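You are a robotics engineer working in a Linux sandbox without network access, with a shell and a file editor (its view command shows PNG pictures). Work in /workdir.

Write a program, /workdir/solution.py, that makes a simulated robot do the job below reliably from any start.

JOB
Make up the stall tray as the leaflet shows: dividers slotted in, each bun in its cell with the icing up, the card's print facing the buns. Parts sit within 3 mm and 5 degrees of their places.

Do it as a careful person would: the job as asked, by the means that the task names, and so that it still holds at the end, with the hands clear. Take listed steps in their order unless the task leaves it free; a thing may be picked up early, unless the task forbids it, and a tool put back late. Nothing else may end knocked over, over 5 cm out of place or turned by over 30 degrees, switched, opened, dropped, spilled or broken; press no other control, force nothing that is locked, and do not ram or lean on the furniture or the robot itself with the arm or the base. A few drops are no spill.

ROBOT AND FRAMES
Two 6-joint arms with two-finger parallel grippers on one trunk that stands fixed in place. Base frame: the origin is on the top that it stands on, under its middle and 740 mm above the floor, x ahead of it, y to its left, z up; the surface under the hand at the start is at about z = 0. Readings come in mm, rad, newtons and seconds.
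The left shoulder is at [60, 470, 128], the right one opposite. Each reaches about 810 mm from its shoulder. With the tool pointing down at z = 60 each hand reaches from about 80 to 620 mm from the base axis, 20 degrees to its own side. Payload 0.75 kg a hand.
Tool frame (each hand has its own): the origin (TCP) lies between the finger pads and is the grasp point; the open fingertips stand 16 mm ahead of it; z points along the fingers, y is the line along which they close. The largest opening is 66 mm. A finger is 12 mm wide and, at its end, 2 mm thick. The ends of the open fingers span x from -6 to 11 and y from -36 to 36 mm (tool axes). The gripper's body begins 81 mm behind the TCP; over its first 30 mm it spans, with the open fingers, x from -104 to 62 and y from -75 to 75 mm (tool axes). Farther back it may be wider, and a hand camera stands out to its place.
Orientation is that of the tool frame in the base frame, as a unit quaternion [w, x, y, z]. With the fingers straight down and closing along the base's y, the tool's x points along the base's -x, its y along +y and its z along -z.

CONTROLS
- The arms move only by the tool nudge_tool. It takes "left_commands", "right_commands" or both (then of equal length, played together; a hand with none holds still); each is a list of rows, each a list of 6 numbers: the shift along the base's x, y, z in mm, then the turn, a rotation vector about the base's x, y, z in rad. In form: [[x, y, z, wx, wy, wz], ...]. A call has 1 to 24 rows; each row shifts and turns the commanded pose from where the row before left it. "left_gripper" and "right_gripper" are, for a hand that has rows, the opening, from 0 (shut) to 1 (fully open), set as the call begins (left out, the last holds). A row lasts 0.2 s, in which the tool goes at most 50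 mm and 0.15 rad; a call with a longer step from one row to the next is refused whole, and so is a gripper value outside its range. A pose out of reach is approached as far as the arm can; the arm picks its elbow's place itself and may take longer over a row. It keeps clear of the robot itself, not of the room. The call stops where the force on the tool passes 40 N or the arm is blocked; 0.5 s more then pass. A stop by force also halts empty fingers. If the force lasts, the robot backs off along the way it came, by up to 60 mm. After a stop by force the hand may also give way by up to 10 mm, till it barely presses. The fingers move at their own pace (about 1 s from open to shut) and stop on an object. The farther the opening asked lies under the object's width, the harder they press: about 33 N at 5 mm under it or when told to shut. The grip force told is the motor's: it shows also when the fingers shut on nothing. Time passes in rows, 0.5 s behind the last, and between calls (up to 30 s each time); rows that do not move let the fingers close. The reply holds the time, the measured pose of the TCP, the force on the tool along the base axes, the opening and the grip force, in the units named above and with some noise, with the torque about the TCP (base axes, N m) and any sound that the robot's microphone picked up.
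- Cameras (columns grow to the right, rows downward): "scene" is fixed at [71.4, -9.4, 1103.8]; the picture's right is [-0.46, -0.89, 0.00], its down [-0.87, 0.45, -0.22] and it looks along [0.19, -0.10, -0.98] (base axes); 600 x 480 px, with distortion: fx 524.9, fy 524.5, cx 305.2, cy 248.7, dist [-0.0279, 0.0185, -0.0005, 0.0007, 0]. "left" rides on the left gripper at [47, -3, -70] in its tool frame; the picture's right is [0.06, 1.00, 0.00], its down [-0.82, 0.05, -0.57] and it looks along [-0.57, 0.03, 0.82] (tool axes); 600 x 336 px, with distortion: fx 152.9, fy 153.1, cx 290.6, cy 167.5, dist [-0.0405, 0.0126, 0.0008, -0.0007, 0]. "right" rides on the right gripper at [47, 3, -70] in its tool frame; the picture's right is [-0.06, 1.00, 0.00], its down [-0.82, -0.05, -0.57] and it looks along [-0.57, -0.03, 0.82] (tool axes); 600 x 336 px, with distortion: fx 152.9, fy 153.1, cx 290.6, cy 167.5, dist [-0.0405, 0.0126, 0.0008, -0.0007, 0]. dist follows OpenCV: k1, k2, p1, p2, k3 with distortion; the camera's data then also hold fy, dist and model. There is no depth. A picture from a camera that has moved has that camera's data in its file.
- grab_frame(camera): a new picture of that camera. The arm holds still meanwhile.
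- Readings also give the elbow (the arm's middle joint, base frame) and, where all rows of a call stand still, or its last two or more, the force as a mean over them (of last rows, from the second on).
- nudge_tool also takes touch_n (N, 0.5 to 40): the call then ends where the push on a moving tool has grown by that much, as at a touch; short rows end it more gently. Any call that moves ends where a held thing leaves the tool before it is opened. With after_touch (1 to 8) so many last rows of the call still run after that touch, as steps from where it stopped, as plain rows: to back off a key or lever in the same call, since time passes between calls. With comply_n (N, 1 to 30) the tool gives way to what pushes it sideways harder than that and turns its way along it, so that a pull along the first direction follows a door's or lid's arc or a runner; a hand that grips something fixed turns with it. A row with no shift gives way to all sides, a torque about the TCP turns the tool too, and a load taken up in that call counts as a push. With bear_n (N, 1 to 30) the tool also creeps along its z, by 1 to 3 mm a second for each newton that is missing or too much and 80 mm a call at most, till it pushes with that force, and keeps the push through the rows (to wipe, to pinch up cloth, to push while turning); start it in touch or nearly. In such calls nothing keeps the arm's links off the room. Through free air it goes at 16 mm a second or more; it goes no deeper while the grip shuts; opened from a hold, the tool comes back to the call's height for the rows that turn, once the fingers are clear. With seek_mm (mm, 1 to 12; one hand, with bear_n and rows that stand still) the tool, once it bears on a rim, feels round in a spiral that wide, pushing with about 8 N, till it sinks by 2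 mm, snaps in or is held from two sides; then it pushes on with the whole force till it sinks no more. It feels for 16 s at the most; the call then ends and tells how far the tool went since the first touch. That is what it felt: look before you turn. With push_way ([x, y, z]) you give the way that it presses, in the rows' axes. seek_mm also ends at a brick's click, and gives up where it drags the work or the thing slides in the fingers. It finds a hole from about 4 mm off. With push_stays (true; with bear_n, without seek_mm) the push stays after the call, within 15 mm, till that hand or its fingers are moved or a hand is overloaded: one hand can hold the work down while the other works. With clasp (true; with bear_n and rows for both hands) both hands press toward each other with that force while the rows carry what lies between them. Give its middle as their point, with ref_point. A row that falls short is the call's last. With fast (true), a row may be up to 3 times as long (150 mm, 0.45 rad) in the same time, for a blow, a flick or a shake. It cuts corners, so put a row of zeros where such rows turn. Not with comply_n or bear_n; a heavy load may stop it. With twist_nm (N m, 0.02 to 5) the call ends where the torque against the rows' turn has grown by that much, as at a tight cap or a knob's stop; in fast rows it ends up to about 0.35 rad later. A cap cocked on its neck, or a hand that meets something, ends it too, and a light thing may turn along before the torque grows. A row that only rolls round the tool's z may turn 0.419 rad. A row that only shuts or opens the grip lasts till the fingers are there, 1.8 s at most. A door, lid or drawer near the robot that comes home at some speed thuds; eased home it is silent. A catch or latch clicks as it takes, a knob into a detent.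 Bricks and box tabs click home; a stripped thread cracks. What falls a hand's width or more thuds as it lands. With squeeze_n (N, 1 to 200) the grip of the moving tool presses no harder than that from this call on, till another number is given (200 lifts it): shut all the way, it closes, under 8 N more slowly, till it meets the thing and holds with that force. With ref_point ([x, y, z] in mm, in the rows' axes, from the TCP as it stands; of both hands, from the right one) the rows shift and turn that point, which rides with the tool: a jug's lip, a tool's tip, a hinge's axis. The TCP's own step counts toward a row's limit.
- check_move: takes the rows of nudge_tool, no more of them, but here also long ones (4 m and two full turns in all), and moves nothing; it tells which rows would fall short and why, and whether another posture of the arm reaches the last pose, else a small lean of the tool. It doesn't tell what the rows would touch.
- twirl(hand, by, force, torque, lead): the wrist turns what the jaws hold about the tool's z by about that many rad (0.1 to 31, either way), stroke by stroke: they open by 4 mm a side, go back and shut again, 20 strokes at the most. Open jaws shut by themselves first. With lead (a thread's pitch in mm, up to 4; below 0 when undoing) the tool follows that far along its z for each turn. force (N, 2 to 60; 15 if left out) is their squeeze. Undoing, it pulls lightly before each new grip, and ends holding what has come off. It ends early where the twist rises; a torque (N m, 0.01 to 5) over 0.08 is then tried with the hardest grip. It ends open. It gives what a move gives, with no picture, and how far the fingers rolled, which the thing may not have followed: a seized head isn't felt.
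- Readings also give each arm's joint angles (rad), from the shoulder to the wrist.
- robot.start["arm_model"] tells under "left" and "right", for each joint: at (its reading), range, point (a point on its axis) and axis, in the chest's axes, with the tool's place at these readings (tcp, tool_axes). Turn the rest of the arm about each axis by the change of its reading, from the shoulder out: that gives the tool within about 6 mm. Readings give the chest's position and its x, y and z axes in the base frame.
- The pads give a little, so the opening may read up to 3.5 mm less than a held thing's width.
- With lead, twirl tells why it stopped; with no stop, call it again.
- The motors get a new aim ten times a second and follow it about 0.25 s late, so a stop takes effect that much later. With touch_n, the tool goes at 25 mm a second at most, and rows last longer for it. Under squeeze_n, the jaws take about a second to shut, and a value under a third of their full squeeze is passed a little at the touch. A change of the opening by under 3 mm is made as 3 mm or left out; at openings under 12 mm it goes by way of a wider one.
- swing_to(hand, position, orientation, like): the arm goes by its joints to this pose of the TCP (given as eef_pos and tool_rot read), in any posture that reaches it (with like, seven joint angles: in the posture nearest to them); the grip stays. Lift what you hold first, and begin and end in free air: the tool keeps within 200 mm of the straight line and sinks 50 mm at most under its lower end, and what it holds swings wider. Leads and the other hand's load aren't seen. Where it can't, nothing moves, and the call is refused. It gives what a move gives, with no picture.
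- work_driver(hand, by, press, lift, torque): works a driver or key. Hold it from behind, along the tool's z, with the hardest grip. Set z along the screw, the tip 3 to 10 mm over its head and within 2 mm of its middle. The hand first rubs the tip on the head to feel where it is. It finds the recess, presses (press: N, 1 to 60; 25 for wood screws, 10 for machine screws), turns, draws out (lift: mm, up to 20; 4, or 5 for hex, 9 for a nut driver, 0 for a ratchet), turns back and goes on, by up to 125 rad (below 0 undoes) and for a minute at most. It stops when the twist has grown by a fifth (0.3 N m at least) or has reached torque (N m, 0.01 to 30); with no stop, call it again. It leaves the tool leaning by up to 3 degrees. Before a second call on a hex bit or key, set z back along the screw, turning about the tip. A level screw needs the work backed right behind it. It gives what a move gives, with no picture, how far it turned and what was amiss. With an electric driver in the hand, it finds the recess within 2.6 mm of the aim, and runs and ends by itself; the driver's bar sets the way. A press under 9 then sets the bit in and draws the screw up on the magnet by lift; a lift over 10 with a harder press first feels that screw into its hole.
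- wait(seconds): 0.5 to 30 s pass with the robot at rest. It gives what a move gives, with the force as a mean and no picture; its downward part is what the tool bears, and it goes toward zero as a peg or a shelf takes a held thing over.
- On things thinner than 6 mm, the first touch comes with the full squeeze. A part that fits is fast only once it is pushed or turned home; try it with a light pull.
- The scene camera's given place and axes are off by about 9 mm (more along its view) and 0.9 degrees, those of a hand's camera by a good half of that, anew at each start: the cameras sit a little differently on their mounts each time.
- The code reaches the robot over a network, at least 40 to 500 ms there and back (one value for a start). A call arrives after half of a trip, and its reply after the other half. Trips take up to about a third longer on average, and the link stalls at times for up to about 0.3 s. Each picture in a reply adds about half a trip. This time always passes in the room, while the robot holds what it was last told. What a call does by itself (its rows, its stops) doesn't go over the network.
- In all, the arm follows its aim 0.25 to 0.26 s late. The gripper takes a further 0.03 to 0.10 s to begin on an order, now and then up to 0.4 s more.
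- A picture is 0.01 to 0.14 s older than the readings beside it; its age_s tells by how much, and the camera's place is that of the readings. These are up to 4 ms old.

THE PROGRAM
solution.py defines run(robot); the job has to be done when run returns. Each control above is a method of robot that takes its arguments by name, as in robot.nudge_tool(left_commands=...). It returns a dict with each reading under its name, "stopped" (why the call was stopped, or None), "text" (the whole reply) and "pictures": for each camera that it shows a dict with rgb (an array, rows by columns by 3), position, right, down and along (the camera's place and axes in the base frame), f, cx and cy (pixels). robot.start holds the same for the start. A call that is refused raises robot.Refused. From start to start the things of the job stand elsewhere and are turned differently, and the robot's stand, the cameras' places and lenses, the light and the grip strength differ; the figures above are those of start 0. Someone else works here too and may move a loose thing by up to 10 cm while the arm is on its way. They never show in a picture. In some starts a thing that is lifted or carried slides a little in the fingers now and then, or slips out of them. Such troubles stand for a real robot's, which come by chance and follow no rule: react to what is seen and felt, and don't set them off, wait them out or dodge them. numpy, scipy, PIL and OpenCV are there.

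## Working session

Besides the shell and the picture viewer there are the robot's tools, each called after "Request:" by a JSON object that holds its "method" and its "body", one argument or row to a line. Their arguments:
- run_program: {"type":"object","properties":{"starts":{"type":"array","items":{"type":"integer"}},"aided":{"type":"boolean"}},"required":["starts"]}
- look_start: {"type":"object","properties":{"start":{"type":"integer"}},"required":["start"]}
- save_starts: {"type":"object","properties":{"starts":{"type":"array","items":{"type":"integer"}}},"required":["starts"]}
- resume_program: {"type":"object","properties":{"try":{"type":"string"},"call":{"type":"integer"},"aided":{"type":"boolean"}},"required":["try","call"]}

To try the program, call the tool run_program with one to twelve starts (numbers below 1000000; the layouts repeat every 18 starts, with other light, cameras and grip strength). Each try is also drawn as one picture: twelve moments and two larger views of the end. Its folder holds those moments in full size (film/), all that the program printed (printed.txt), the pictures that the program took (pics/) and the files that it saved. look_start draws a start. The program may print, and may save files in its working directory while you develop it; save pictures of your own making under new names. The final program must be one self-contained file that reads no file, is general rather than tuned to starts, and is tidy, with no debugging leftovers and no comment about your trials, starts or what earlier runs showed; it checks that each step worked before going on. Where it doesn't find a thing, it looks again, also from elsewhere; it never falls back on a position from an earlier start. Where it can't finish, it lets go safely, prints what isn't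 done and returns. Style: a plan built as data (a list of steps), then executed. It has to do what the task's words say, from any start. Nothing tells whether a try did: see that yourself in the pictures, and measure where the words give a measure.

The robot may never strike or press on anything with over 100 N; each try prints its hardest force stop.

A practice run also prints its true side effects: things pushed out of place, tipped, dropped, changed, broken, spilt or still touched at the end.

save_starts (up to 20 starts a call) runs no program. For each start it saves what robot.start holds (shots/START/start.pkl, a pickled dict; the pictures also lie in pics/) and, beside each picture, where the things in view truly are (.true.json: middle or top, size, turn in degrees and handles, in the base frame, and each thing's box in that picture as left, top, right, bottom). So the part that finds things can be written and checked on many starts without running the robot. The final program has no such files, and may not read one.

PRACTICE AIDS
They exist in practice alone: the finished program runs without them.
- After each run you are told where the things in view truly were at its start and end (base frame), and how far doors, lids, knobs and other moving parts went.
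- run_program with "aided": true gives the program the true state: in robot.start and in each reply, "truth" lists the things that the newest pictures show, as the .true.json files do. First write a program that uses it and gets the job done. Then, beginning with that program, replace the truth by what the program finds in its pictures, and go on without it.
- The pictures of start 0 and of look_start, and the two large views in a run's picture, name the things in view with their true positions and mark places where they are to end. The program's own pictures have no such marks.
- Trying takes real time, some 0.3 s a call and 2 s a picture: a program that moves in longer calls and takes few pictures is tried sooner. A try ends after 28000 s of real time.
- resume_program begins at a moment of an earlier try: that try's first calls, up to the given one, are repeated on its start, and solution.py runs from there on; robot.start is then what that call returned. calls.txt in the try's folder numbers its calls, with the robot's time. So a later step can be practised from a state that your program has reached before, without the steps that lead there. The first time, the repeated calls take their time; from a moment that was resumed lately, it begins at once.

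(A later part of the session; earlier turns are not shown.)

```bash
cd /workdir && ls && wc -l src/*.py && diff -r src_014 src
```

```text
__pycache__
build.sh
buns1.pkl
buns2.pkl
buns3.pkl
bunset.py
calls.py
dev_diag.py
dev_ins.py
dev_survey.py
devlog.py
e1.py
ed.py
exp.py
fing0.pkl
fing1.pkl
fing2.pkl
fing3.pkl
fit005.pkl
inhand.pkl
inhand2.pkl
kin.py
lib.py
mont.py
moves.py
names.py
o1.txt
o2.txt
pics
pl2.pkl
pl3.pkl
pl4.pkl
plateset.py
rep.py
runs
shots
show.py
slips.py
solution.py
src
src_012
src_013
src_014
start0
strip.py
surv.pkl
t1.py
t10.py
t11.py
t12.py
t13.py
t14.py
t15.py
t16.py
t17.py
t18.py
t19.py
t2.py
t20.py
t21.py
t22.py
t23.py
t24.py
t25.py
t26.py
t27.py
t28.py
t29.py
t3.py
t30.py
t31.py
t32.py
t33.py
t34.py
t35.py
t36.py
t37.py
t38.py
t39.py
t4.py
t40.py
t41.py
t42.py
t43.py
t44.py
t45.py
t46.py
t47.py
t48.py
t49.py
t5.py
t50.py
t51.py
t52.py
t53.py
t54.py
t55.py
t6.py
t60.py
t61.py
t62.py
t63.py
t7.py
t8.py
t9.py
v
vis0.py
   108 src/a_geom.py
   263 src/b_shapes.py
   257 src/c_vision.py
   205 src/d_arm.py
   246 src/e_bench.py
   191 src/f_motion.py
   421 src/g_plates.py
   182 src/h_buns.py
   136 src/i_job.py
  2009 total
diff -r src_014/c_vision.py src/c_vision.py
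117c117,119
<     """A plate between the fingers, which their camera sees edge on: a thin ridge of one tint, with steps at corners."""
---
>     """A plate between the fingers, which their camera sees edge on: a thin ridge of few tints, with steps at corners.
> 
>     rim is the plane, in the plate's frame, under which its ends are hidden in their slots."""
121c123,124
<     SEARCH = (((12, 12, 55 * DEG), (33, 19, 161), 4.5), ((1.5, 2, 1.2 * DEG), (31, 21, 25), 1.7))
---
>     SEARCH = (((18, 12, 50 * DEG), (49, 19, 147), 4.5), ((1.5, 2, 1.2 * DEG), (31, 21, 25), 1.7))
>     PIECES, RIDGE, WIDTH, UNLIKE = 8, 0.25, 25, 55
123c126
<     def __init__(self, view, shape, T):
---
>     def __init__(self, view, shape, T, rim):
127c130
<         self.eye, half = inv(T)[:3, 3] * [1, 0, 1], shape.bounds[1, 1]
---
>         self.eye, self.rim, half = inv(T)[:3, 3] * [1, 0, 1], rim, shape.bounds[1, 1]
138,139c141,144
<         unlike = np.linalg.norm(tint - np.median(tint[hit & seen], axis=0), axis=1)
<         odds = np.clip(2 * np.log(20 * ridge + 0.4) - 55 * unlike + 0.5, -3, 3) * seen
---
>         pieces = [i for i in np.array_split(np.flatnonzero(hit & seen), self.PIECES) if np.median(ridge[i]) > self.RIDGE]
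>         tints = np.array([np.median(tint[i], axis=0) for i in (hit & seen, *pieces)])
>         unlike = np.linalg.norm(tint[:, None] - tints, axis=-1).min(1)
>         odds = np.clip(2 * np.log(20 * ridge + 0.4) - self.UNLIKE * unlike + 0.5, -3, 3) * seen
149,151c154
<         """The log odds of moves of the plate in its own plane: along x and z, and a turn about the pad.
< 
<         Its lower corners may be hidden in a slot."""
---
>         """The log odds of moves of the plate in its own plane: along x and z, and a turn about the pad."""
155,156c158,160
<         angle = np.arctan2(cos * x + sin * z + moves[:, 0] + pad[0] - self.eye[0],
<                            sin * x - cos * z - moves[:, 1] - pad[2] + self.eye[2])
---
>         x, z = cos * x + sin * z + moves[:, 0] + pad[0], cos * z - sin * x + moves[:, 1] + pad[2]
>         sunk = np.clip(-self.rim[0] * x - self.rim[2] * z - self.rim[3], 0, RIM - FLOOR) * (self.corners[:, 2:] == 0)
>         angle = np.arctan2(x + sunk * sin - self.eye[0], self.eye[2] - z - sunk * cos)
158,163c162,167
<         merits = []
<         for shown in (ray, ray[self.corners[:, 2] > 0]):
<             low, high, others = shown.min(0), shown.max(0), ray[self.open]
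<             between = (inner[others] * (others > low + 8) * (others < high - 8)).sum(0)
<             merits.append(begins[low] + ends[high] + between + self.area[high] - self.area[low])
<         return np.max(merits, axis=0)
---
>         others, each = ray[self.open], np.arange(len(moves))
>         merit = (inner[others] * (others > ray.min(0) + 8) * (others < ray.max(0) - 8)).sum(0)
>         for corner, odds in ((ray.argmin(0), begins - self.area), (ray.argmax(0), ends + self.area)):
>             vague = ndimage.maximum_filter1d(odds, self.WIDTH)
>             merit += np.where(sunk[corner, each] > 2, vague[ray[corner, each]], odds[ray[corner, each]])
>         return merit
diff -r src_014/g_plates.py src/g_plates.py
137c137,138
<         guesses = [(0, CARRIED, 0), (part.slid, doubt, 0), (part.slid, SLIPPED, 3), (part.slid, SWUNG, 3),
---
>         rim = (self.frame(part.on) @ part.gripped_at)[2] - [0, 0, 0, RIM]
>         guesses = [(0, [part.slack, *CARRIED[1:]], 0), (part.slid, doubt, 0), (part.slid, SLIPPED, 3), (part.slid, SWUNG, 3),
139c140
<         along, up, turn = move = Strip(view, part.shape, square(part.gripped_at)).slide(pad, guesses)
---
>         along, up, turn = move = Strip(view, part.shape, square(part.gripped_at), rim).slide(pad, guesses)
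```

```bash
cd /workdir && cat src/a_geom.py src/b_shapes.py
```

```text
import itertools

import cv2
import numpy as np
from scipy import ndimage, spatial
from scipy.sparse import csgraph

# ---------------------------------------------------------------- geometry (mm, rad)

EX, EY, EZ = np.eye(3)
DEG = np.pi / 180


def rot(w):
    return cv2.Rodrigues(np.asarray(w, float))[0]


def rotvec(R):
    s = np.array([R[2, 1] - R[1, 2], R[0, 2] - R[2, 0], R[1, 0] - R[0, 1]]) / 2
    c, n = (np.trace(R) - 1) / 2, np.linalg.norm(s)
    if c < -0.99:
        return cv2.Rodrigues(np.ascontiguousarray(R))[0].ravel()
    return s * (np.arctan2(n, c) / n if n > 1e-12 else 1.0)


def pose(p=(0, 0, 0), R=np.eye(3)):
    T = np.eye(4)
    T[:3, :3], T[:3, 3] = R, p
    return T


def flat(x, y, z=0.0, yaw=0.0):
    return pose((x, y, z), rot(EZ * yaw))


def twist(v):
    return pose(v[:3], rot(v[3:]))


def untwist(T):
    return np.r_[T[:3, 3], rotvec(T[:3, :3])]


def inv(T):
    return pose(-T[:3, :3].T @ T[:3, 3], T[:3, :3].T)


def apply(T, P):
    return np.asarray(P, float) @ T[:3, :3].T + T[:3, 3]


def gap(A, B):
    """Shift and turn, in the outer frame's axes, that take pose B to pose A."""
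    return np.r_[A[:3, 3] - B[:3, 3], rotvec(A[:3, :3] @ B[:3, :3].T)]


def moved(T, v):
    """Pose T shifted by v[:3] and turned about its own origin by v[3:], in the outer frame's axes."""
    return pose(T[:3, 3] + v[:3], rot(v[3:]) @ T[:3, :3] if len(v) > 3 else T[:3, :3])


def raised(T, height):
    return moved(T, height * EZ)


def yaw_of(T):
    return np.arctan2(T[1, 0], T[0, 0])


def unit(v):
    return v / np.maximum(np.linalg.norm(v, axis=-1, keepdims=True), 1e-9)


def quat_to_rot(q):
    q = unit(np.asarray(q, float))
    return rot(unit(q[1:]) * 2 * np.arctan2(np.linalg.norm(q[1:]), q[0]))


def adjoint(T):
    """Carries a small shift and turn from the frame that T places to the outer frame."""
    R = T[:3, :3]
    return np.block([[R, np.cross(T[:3, 3], R.T).T], [np.zeros((3, 3)), R]])


def spread(*sigmas):
    return np.diag(np.square(sigmas))


def first(option):
    return option[0]


def box_distance(P, lo, hi):
    """Signed distance of points from axis-parallel boxes."""
    d = np.maximum(lo - P, P - hi)
    return np.linalg.norm(np.maximum(d, 0), axis=-1) + np.minimum(d.max(-1), 0)


def box_points(box, pitch):
    """Points on the faces of a box (x0, x1, y0, y1, z0, z1)."""
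    box = np.reshape(box, (3, 2))
    ticks = [np.linspace(a, b, int(np.ceil((b - a) / pitch)) + 1) for a, b in box]
    P = np.stack(np.meshgrid(*ticks), -1).reshape(-1, 3)
    return P[((P == box[:, 0]) | (P == box[:, 1])).any(1)]


class Trouble(Exception):
    """A step did not work."""


# ---------------------------------------------------------------- shapes

TABLE_COLOUR, CRUST = np.array([[120.0, 125.0, 118.0], [130.0, 80.0, 15.0]])


def ramp(value, low, high):
    return np.clip((value - low) / (high - low), 0, 1)


def likeness(shade, colour, slack):
    """How well (0 to 1) log colours over the table's match a colour in brightness, red over green, green over blue."""
    off = (shade - np.log((colour + 4) / (TABLE_COLOUR + 4))) @ [[1 / 3, 1, 0], [1 / 3, -1, 1], [1 / 3, 0, -1]]
    return ramp(np.abs(off / slack).max(-1), 1.2, 0.8)


def cast_rays(bodies, origin, ways):
    """How far each ray runs till it meets one of the placed bodies, and the colour there."""
    nearest, colour = np.full(len(ways), np.inf), np.tile(TABLE_COLOUR, (len(ways), 1))
    for body, T in bodies:
        t, c = body.cast(apply(inv(T), origin), ways @ T[:3, :3])
        nearer = t < nearest
        nearest[nearer], colour[nearer] = t[nearer], c[nearer]
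    return nearest, colour


class Shape:
    """A body with edges: points on them, their directions, and the edge that each point is on."""

    SPACING, ASIDE, HIDES_ITSELF = 3, 1, True

    def set_edges(self, edges):
        length = np.linalg.norm(edges[:, 1] - edges[:, 0], axis=1)
        count = np.maximum(np.round(length), 2).astype(int)
        self.edges, self.edge_of = edges, np.repeat(np.arange(len(count)), count)
        share = np.concatenate([(np.arange(n) + 0.5) / n for n in count])
        a, b = edges[self.edge_of, 0], edges[self.edge_of, 1]
        self.points, self.ways = a + share[:, None] * (b - a), unit(b - a)
        self.to_end = np.minimum(share, 1 - share) * length[self.edge_of]

    def outline(self, view, T, others):
        """Visible edge points, the normals in the picture, the step in log colour across them, edge numbers.

        others are the placed bodies round about; with None for them, a step of any kind will do."""
        P = apply(T, self.points)
        uv = view.project(P)
        run = (view.project(P + 0.1 * self.ways @ T[:3, :3].T) - uv) * 10
        scale = np.linalg.norm(run, axis=1)
        seen = view.shows(P) & (self.to_end * scale > 1.2)
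        seen &= np.diff(np.floor(np.cumsum(scale * seen) / self.SPACING), prepend=-1) > 0
        i, bodies, eye = np.flatnonzero(seen), [(self, T), *(others or ())], np.zeros(3)
        i = i[cast_rays(bodies if self.HIDES_ITSELF else bodies[1:], eye, P[i])[0] > 1 - 0.05 / P[i, 2]]
        normal = unit(run[i]) @ [[0, 1], [-1, 0]]
        aside = np.c_[normal / view.focal, np.zeros(len(i))] * self.ASIDE
        before, behind = (cast_rays(bodies, eye, P[i] / P[i, 2:] + s * aside)[1] for s in (-1, 1))
        return self.points[i], normal, np.log(behind / before) * (others is not None), self.edge_of[i]

    def judge(self, profile, wanted):
        """The size of each step along colour profiles across the outline, and how like an edge it is (0 to 1)."""
        rise, level = profile[:, 5:-1] - profile[:, 1:-5], (profile[:, 5:-1] + profile[:, 1:-5]) / 2 + 12
        known = np.abs(wanted).max(1) > 0.05
        way = unit(np.where(known[:, None], wanted, 1.0))[:, None]
        size, relative = (rise * way).sum(-1), (rise / level * way).sum(-1)
        size[~known], relative[~known] = np.abs(size[~known]), 0.7 * np.abs(relative[~known])
        return size, ramp(relative, 0.08, 0.48)


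class Solid(Shape):
    """Blocks less cuts, each (x0, x1, y0, y1, z0, z1); colours of the faces toward -x, +x, -y, +y, -z, +z.

    The arms keep a berth from it besides their own."""

    def __init__(self, blocks, cuts, colours, berth=0.0):
        self.colours, self.berth = np.array(colours, float), berth
        blocks, cuts = np.reshape(blocks, (-1, 3, 2)), np.reshape(cuts, (-1, 3, 2))
        ticks = [np.unique(np.round(np.r_[blocks[:, k].ravel(), cuts[:, k].ravel()], 6)) for k in range(3)]
        mids = np.stack(np.meshgrid(*[(t[1:] + t[:-1]) / 2 for t in ticks], indexing="ij"), -1)[..., None, :]

        def inside(boxes):
            return ((mids > boxes[:, :, 0]) & (mids < boxes[:, :, 1])).all(-1).any(-1)

        full = inside(blocks) & ~inside(cuts)
        self.boxes = self._merge(full.copy(), ticks)
        self.bounds = np.array([self.boxes[:, 0].min(0), self.boxes[:, 1].max(0)])
        self.set_edges(self._edges(full, ticks))

    @staticmethod
    def _merge(left, ticks):
        boxes = []
        while left.any():
            lo = np.argwhere(left)[0]
            hi = lo + 1
            for k, grow in enumerate(np.eye(3, dtype=int)):
                while hi[k] < left.shape[k] and left[tuple(map(slice, lo, hi + grow))].all():
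                    hi[k] += 1
            left[tuple(map(slice, lo, hi))] = False
            boxes.append([[ticks[k][i[k]] for k in range(3)] for i in (lo, hi)])
        return np.array(boxes)

    @staticmethod
    def _edges(full, ticks):
        edges = []
        for k in range(3):
            a, b = (k + 1) % 3, (k + 2) % 3
            f = np.pad(full, 1).transpose(a, b, k).astype(int)
            code = f[:-1, :-1] + 2 * f[1:, :-1] + 4 * f[:-1, 1:] + 8 * f[1:, 1:]
            code[~np.isin(code, (1, 2, 4, 8, 7, 11, 13, 14))] = 0
            for i, j in np.argwhere(code.any(-1)):
                breaks = np.flatnonzero(np.diff(code[i, j]))
                for s, e in zip(breaks[:-1], breaks[1:]):
                    if code[i, j, e]:
                        ends = np.zeros((2, 3))
                        ends[:, a], ends[:, b], ends[:, k] = ticks[a][i], ticks[b][j], (ticks[k][s], ticks[k][e])
                        edges.append(ends)
        return np.array(edges)

    def cast(self, origin, ways):
        ways = np.where(np.abs(ways) < 1e-9, 1e-9, ways)
        t = (self.boxes[None] - origin) / ways[:, None, None, :]
        near, far = np.minimum(t[:, :, 0], t[:, :, 1]), np.maximum(t[:, :, 0], t[:, :, 1]).min(-1)
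        enter = near.max(-1)
        enter[(enter > far) | (enter < 0)] = np.inf
        rays, box = np.arange(len(ways)), enter.argmin(1)
        axis = near[rays, box].argmax(-1)
        return enter[rays, box], self.colours[2 * axis + (ways[rays, axis] < 0)]

    def distance(self, P):
        return box_distance(P[:, None], self.boxes[:, 0], self.boxes[:, 1]).min(1) - self.berth


class Plate(Solid):
    """A divider or the card. Its faces may be in the light or in the shade, so a step in hue alone also counts."""

    def judge(self, profile, wanted):
        hue = wanted - wanted.mean(1, keepdims=True)
        hue = np.where(np.linalg.norm(hue, axis=1, keepdims=True) > 0.3, hue, wanted)
        return np.maximum(super().judge(profile, wanted), super().judge(profile, hue))


class Group(Shape):
    """Placed solids that move as one, with riders whose own edges are left out."""

    def __init__(self, parts, riders=()):
        self.parts = [*parts, *riders]
        self.set_edges(np.vstack([apply(T, solid.edges) for solid, T in parts]))

    def cast(self, origin, ways):
        return cast_rays(self.parts, origin, ways)


class Dome(Shape):
    """A bun, with its origin at its middle and the icing toward z; slack is how far the icing's tint may be off."""

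    SPACING, ASIDE, HIDES_ITSELF = 2, 2, False
    RADIUS, HALF_HEIGHT, WAIST, POWERS = 27.8, 19.0, -4.0, (3.0, 2.6)

    def __init__(self, icing, light, stretch=(1, 1, 1)):
        self.icing, self.slack = np.array(icing, float), (light, 0.19, 0.27)
        self.bounds = np.outer([-1, 1], [self.RADIUS, self.RADIUS, self.HALF_HEIGHT])
        self.skin = self._skin(72, 41) * stretch
        self.faces = np.unique(spatial.ConvexHull(self._skin(20, 11) * stretch).equations.round(4), axis=0)

    def squeezed(self, opening):
        """The bun as it bulges between fingers that close along its y."""
        across = min((opening + 1) / (2 * self.RADIUS), 1)
        return Dome(self.icing, self.slack[0], across ** np.array([-0.15, 1, -0.1]))

    def _skin(self, around, up):
        turn, rise = np.meshgrid(np.arange(around) * 2 * np.pi / around, np.linspace(-1.4, 1.4, up))
        power = np.where(rise < 0, *self.POWERS)
        scale = (np.cos(rise) ** power + np.abs(np.sin(rise)) ** power) ** (-1 / power)
        r, z = self.RADIUS * np.cos(rise) * scale, np.sin(rise) * scale
        z = self.WAIST + z * (self.HALF_HEIGHT - np.sign(z) * self.WAIST)
        return np.stack([r * np.cos(turn), r * np.sin(turn), z], -1).reshape(-1, 3)

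    def outline(self, view, T, others):
        P = apply(T, self.skin)
        rim = cv2.convexHull((P[:, :2] / np.maximum(P[:, 2:], 1)).astype(np.float32), returnPoints=False).ravel()
        self.points = self.skin[rim]
        run = (np.roll(self.points, -1, axis=0) - np.roll(self.points, 1, axis=0)) / 2
        self.ways, self.to_end, self.edge_of = run, np.full(len(rim), 99), np.arange(len(rim)) * 6 // len(rim)
        return super().outline(view, T, others)

    def judge(self, profile, wanted):
        """The outline may be icing or crust anywhere, on an unknown ground any sharp step, but has no crust outside."""
        if wanted.any():
            judge = super().judge
            size, strength = np.maximum(judge(profile, wanted), judge(profile, wanted + np.log(CRUST / self.icing)))
        else:
            rise, level = profile[:, 5:-1] - profile[:, 1:-5], (profile[:, 5:-1] + profile[:, 1:-5]) / 2 + 20
            broad = ndimage.uniform_filter1d(rise, 11, axis=1)
            size, sharp, broad = np.linalg.norm([rise, rise / level, broad / level], axis=-1)
            strength = ramp(sharp - 0.8 * broad, 0.04, 0.2)
        red, _, blue = profile[:, :-6].transpose(2, 0, 1)
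        return size, strength * ramp((red - blue) / (red + blue + 8), 0.7, 0.55)

    def iced(self, view, T):
        """Whether the top of the bun has the tint of its icing rather than that of crust."""
        top = view.colours(view.project(apply(T, self.skin[self.skin[:, 2] > 16]))[None])[0]
        seen, icing, crust = np.diff(np.log(np.array([np.median(top, axis=0), self.icing, CRUST]) + 4))
        return np.linalg.norm(seen - icing) < np.linalg.norm(seen - crust)

    def cast(self, origin, ways):
        rate, height = ways @ self.faces[:, :3].T, self.faces[:, :3] @ origin + self.faces[:, 3]
        t = -height / np.where(np.abs(rate) < 1e-9, 1e-9, rate)
        enter, leave = np.where(rate < 0, t, -1e9).max(1), np.where(rate < 0, 1e9, t).min(1)
        return np.where((enter > 0) & (enter < leave), enter, np.inf), np.tile(self.icing, (len(ways), 1))

    def distance(self, P):
        return (P @ self.faces[:, :3].T + self.faces[:, 3]).max(1)


class Fingers(Shape):
    """The gripper's fingers at an opening, in the tool frame, as its own camera sees them."""

    LINES = np.array([[[7.4, -0.2, 16.0], [0.5, -0.2, 16.0]], [[-4.1, 0.3, 10.8], [-27.4, 6.9, -50.9]],
                      [[16.4, 20.7, -28.5], [8.9, 3.2, 10.1]], [[6.4, 4.7, -29.0], [9.1, 6.2, -42.8]],
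                      [[12.3, 6.5, -46.0], [17.9, 7.1, -52.2]], [[15.9, 7.5, -55.0], [4.3, 7.5, -55.0]]])
    HULLS = ([[8, 0, 16], [-2, 0, 16], [8, 2, 16], [-2, 2, 16], [17, 5.5, -39], [19, 26, -40], [-30, 7.5, -57]],
             [[x, y, z] for x, z in ((17, -38), (26, -47), (27.5, -53), (23, -59), (-25, -62)) for y in (7.5, 29)],
             [[x, y, z] for x, z in ((19, -58), (20, -80), (-22, -58), (-24, -80)) for y in (8, 30)])

    def __init__(self, opening):
        half = EY * opening / 2
        self.hulls = [(np.array(hull) + half) * [1, s, 1] for hull in self.HULLS for s in (1, -1)]
        self.set_edges(np.vstack([self.LINES + half, ((self.LINES + half) * [1, -1, 1])[:, ::-1]]))

    def outline(self, view, T, others):
        P = apply(T, self.points)
        i = np.flatnonzero(view.shows(P))
        run = view.project(P[i] + 0.1 * self.ways[i] @ T[:3, :3].T) - view.project(P[i])
        return self.points[i], unit(run) @ [[0, 1], [-1, 0]], np.ones((len(i), 3)), self.edge_of[i]


# ---------------------------------------------------------------- the kit
# Tray frame: origin on the table under the middle of the cells, y toward the wall with the card's slot.
# A plate (divider or card) has its origin at the middle of its lower edge, x along it and z up.

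DARK_WOOD = [(65, 40, 24)] * 5 + [(125, 85, 62)]
LIGHT_WOOD = [(105, 75, 35)] * 5 + [(200, 165, 105)]
PRINT, PAPER = (150, 125, 40), (200, 195, 180)
PITCH, FLOOR, RIM = 72.0, 6.0, 28.0

TRAY = Solid([(-153.5, 153.5, -81.3, 97.5, 0, RIM)],
             [(-141.6, 141.6, -69.6, 69.6, FLOOR, RIM), (-146.6, 146.6, -3.2, 3.2, FLOOR, RIM),
              (-41.4, 41.4, 81.35, 85.6, FLOOR, RIM)]
             + [(k * PITCH - 3.2, k * PITCH + 3.2, -74.6, 74.6, FLOOR, RIM) for k in (-1, 0, 1)], DARK_WOOD)
STAND = Solid([(-150, 150, -78, 78, 0, 6), (-120, -110, -78, 78, 0, 14), (-30, -20, -78, 78, 0, 14),
               (105, 115, 42, 78, 0, 14), (60, 70, -38, -2, 0, 24), (110, 120, -38, -2, 0, 24)], [], DARK_WOOD)
LONG = Plate([(-146, 146, -2.5, 2.5, 0, 22)],
             [(k * PITCH - 3.1, k * PITCH + 3.1, -3, 3, 11, 22) for k in (-1, 0, 1)], LIGHT_WOOD)
SHORT = Plate([(-74, 74, -2.5, 2.5, 0, 22)], [(-3.1, 3.1, -3, 3, 0, 11)], LIGHT_WOOD)
CARD = Plate([(-40, 40, -1.5, 1.5, 0, 70)], [], [PAPER, PAPER, PRINT, (150, 148, 135), PAPER, (235, 232, 220)], 4)
BUNS = {"strawberry bun": Dome((222, 133, 156), 0.5), "vanilla bun": Dome((222, 217, 199), 0.3),
        "pandan bun": Dome((125, 168, 71), 0.6), "chocolate bun": Dome((65, 46, 39), 0.55)}
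LEAFLET = Solid([(0, 1, -210, 210, 0, 297)], [], [(215, 212, 195)] * 6)
LEAFLET_LEAN = pose(8 * EZ, rot(EY * 30 * DEG))
BACK, FRONT = 1, -1


def cell(column, row):
    return flat((column - 1.5) * PITCH, row * PITCH / 2, FLOOR + Dome.HALF_HEIGHT)
```

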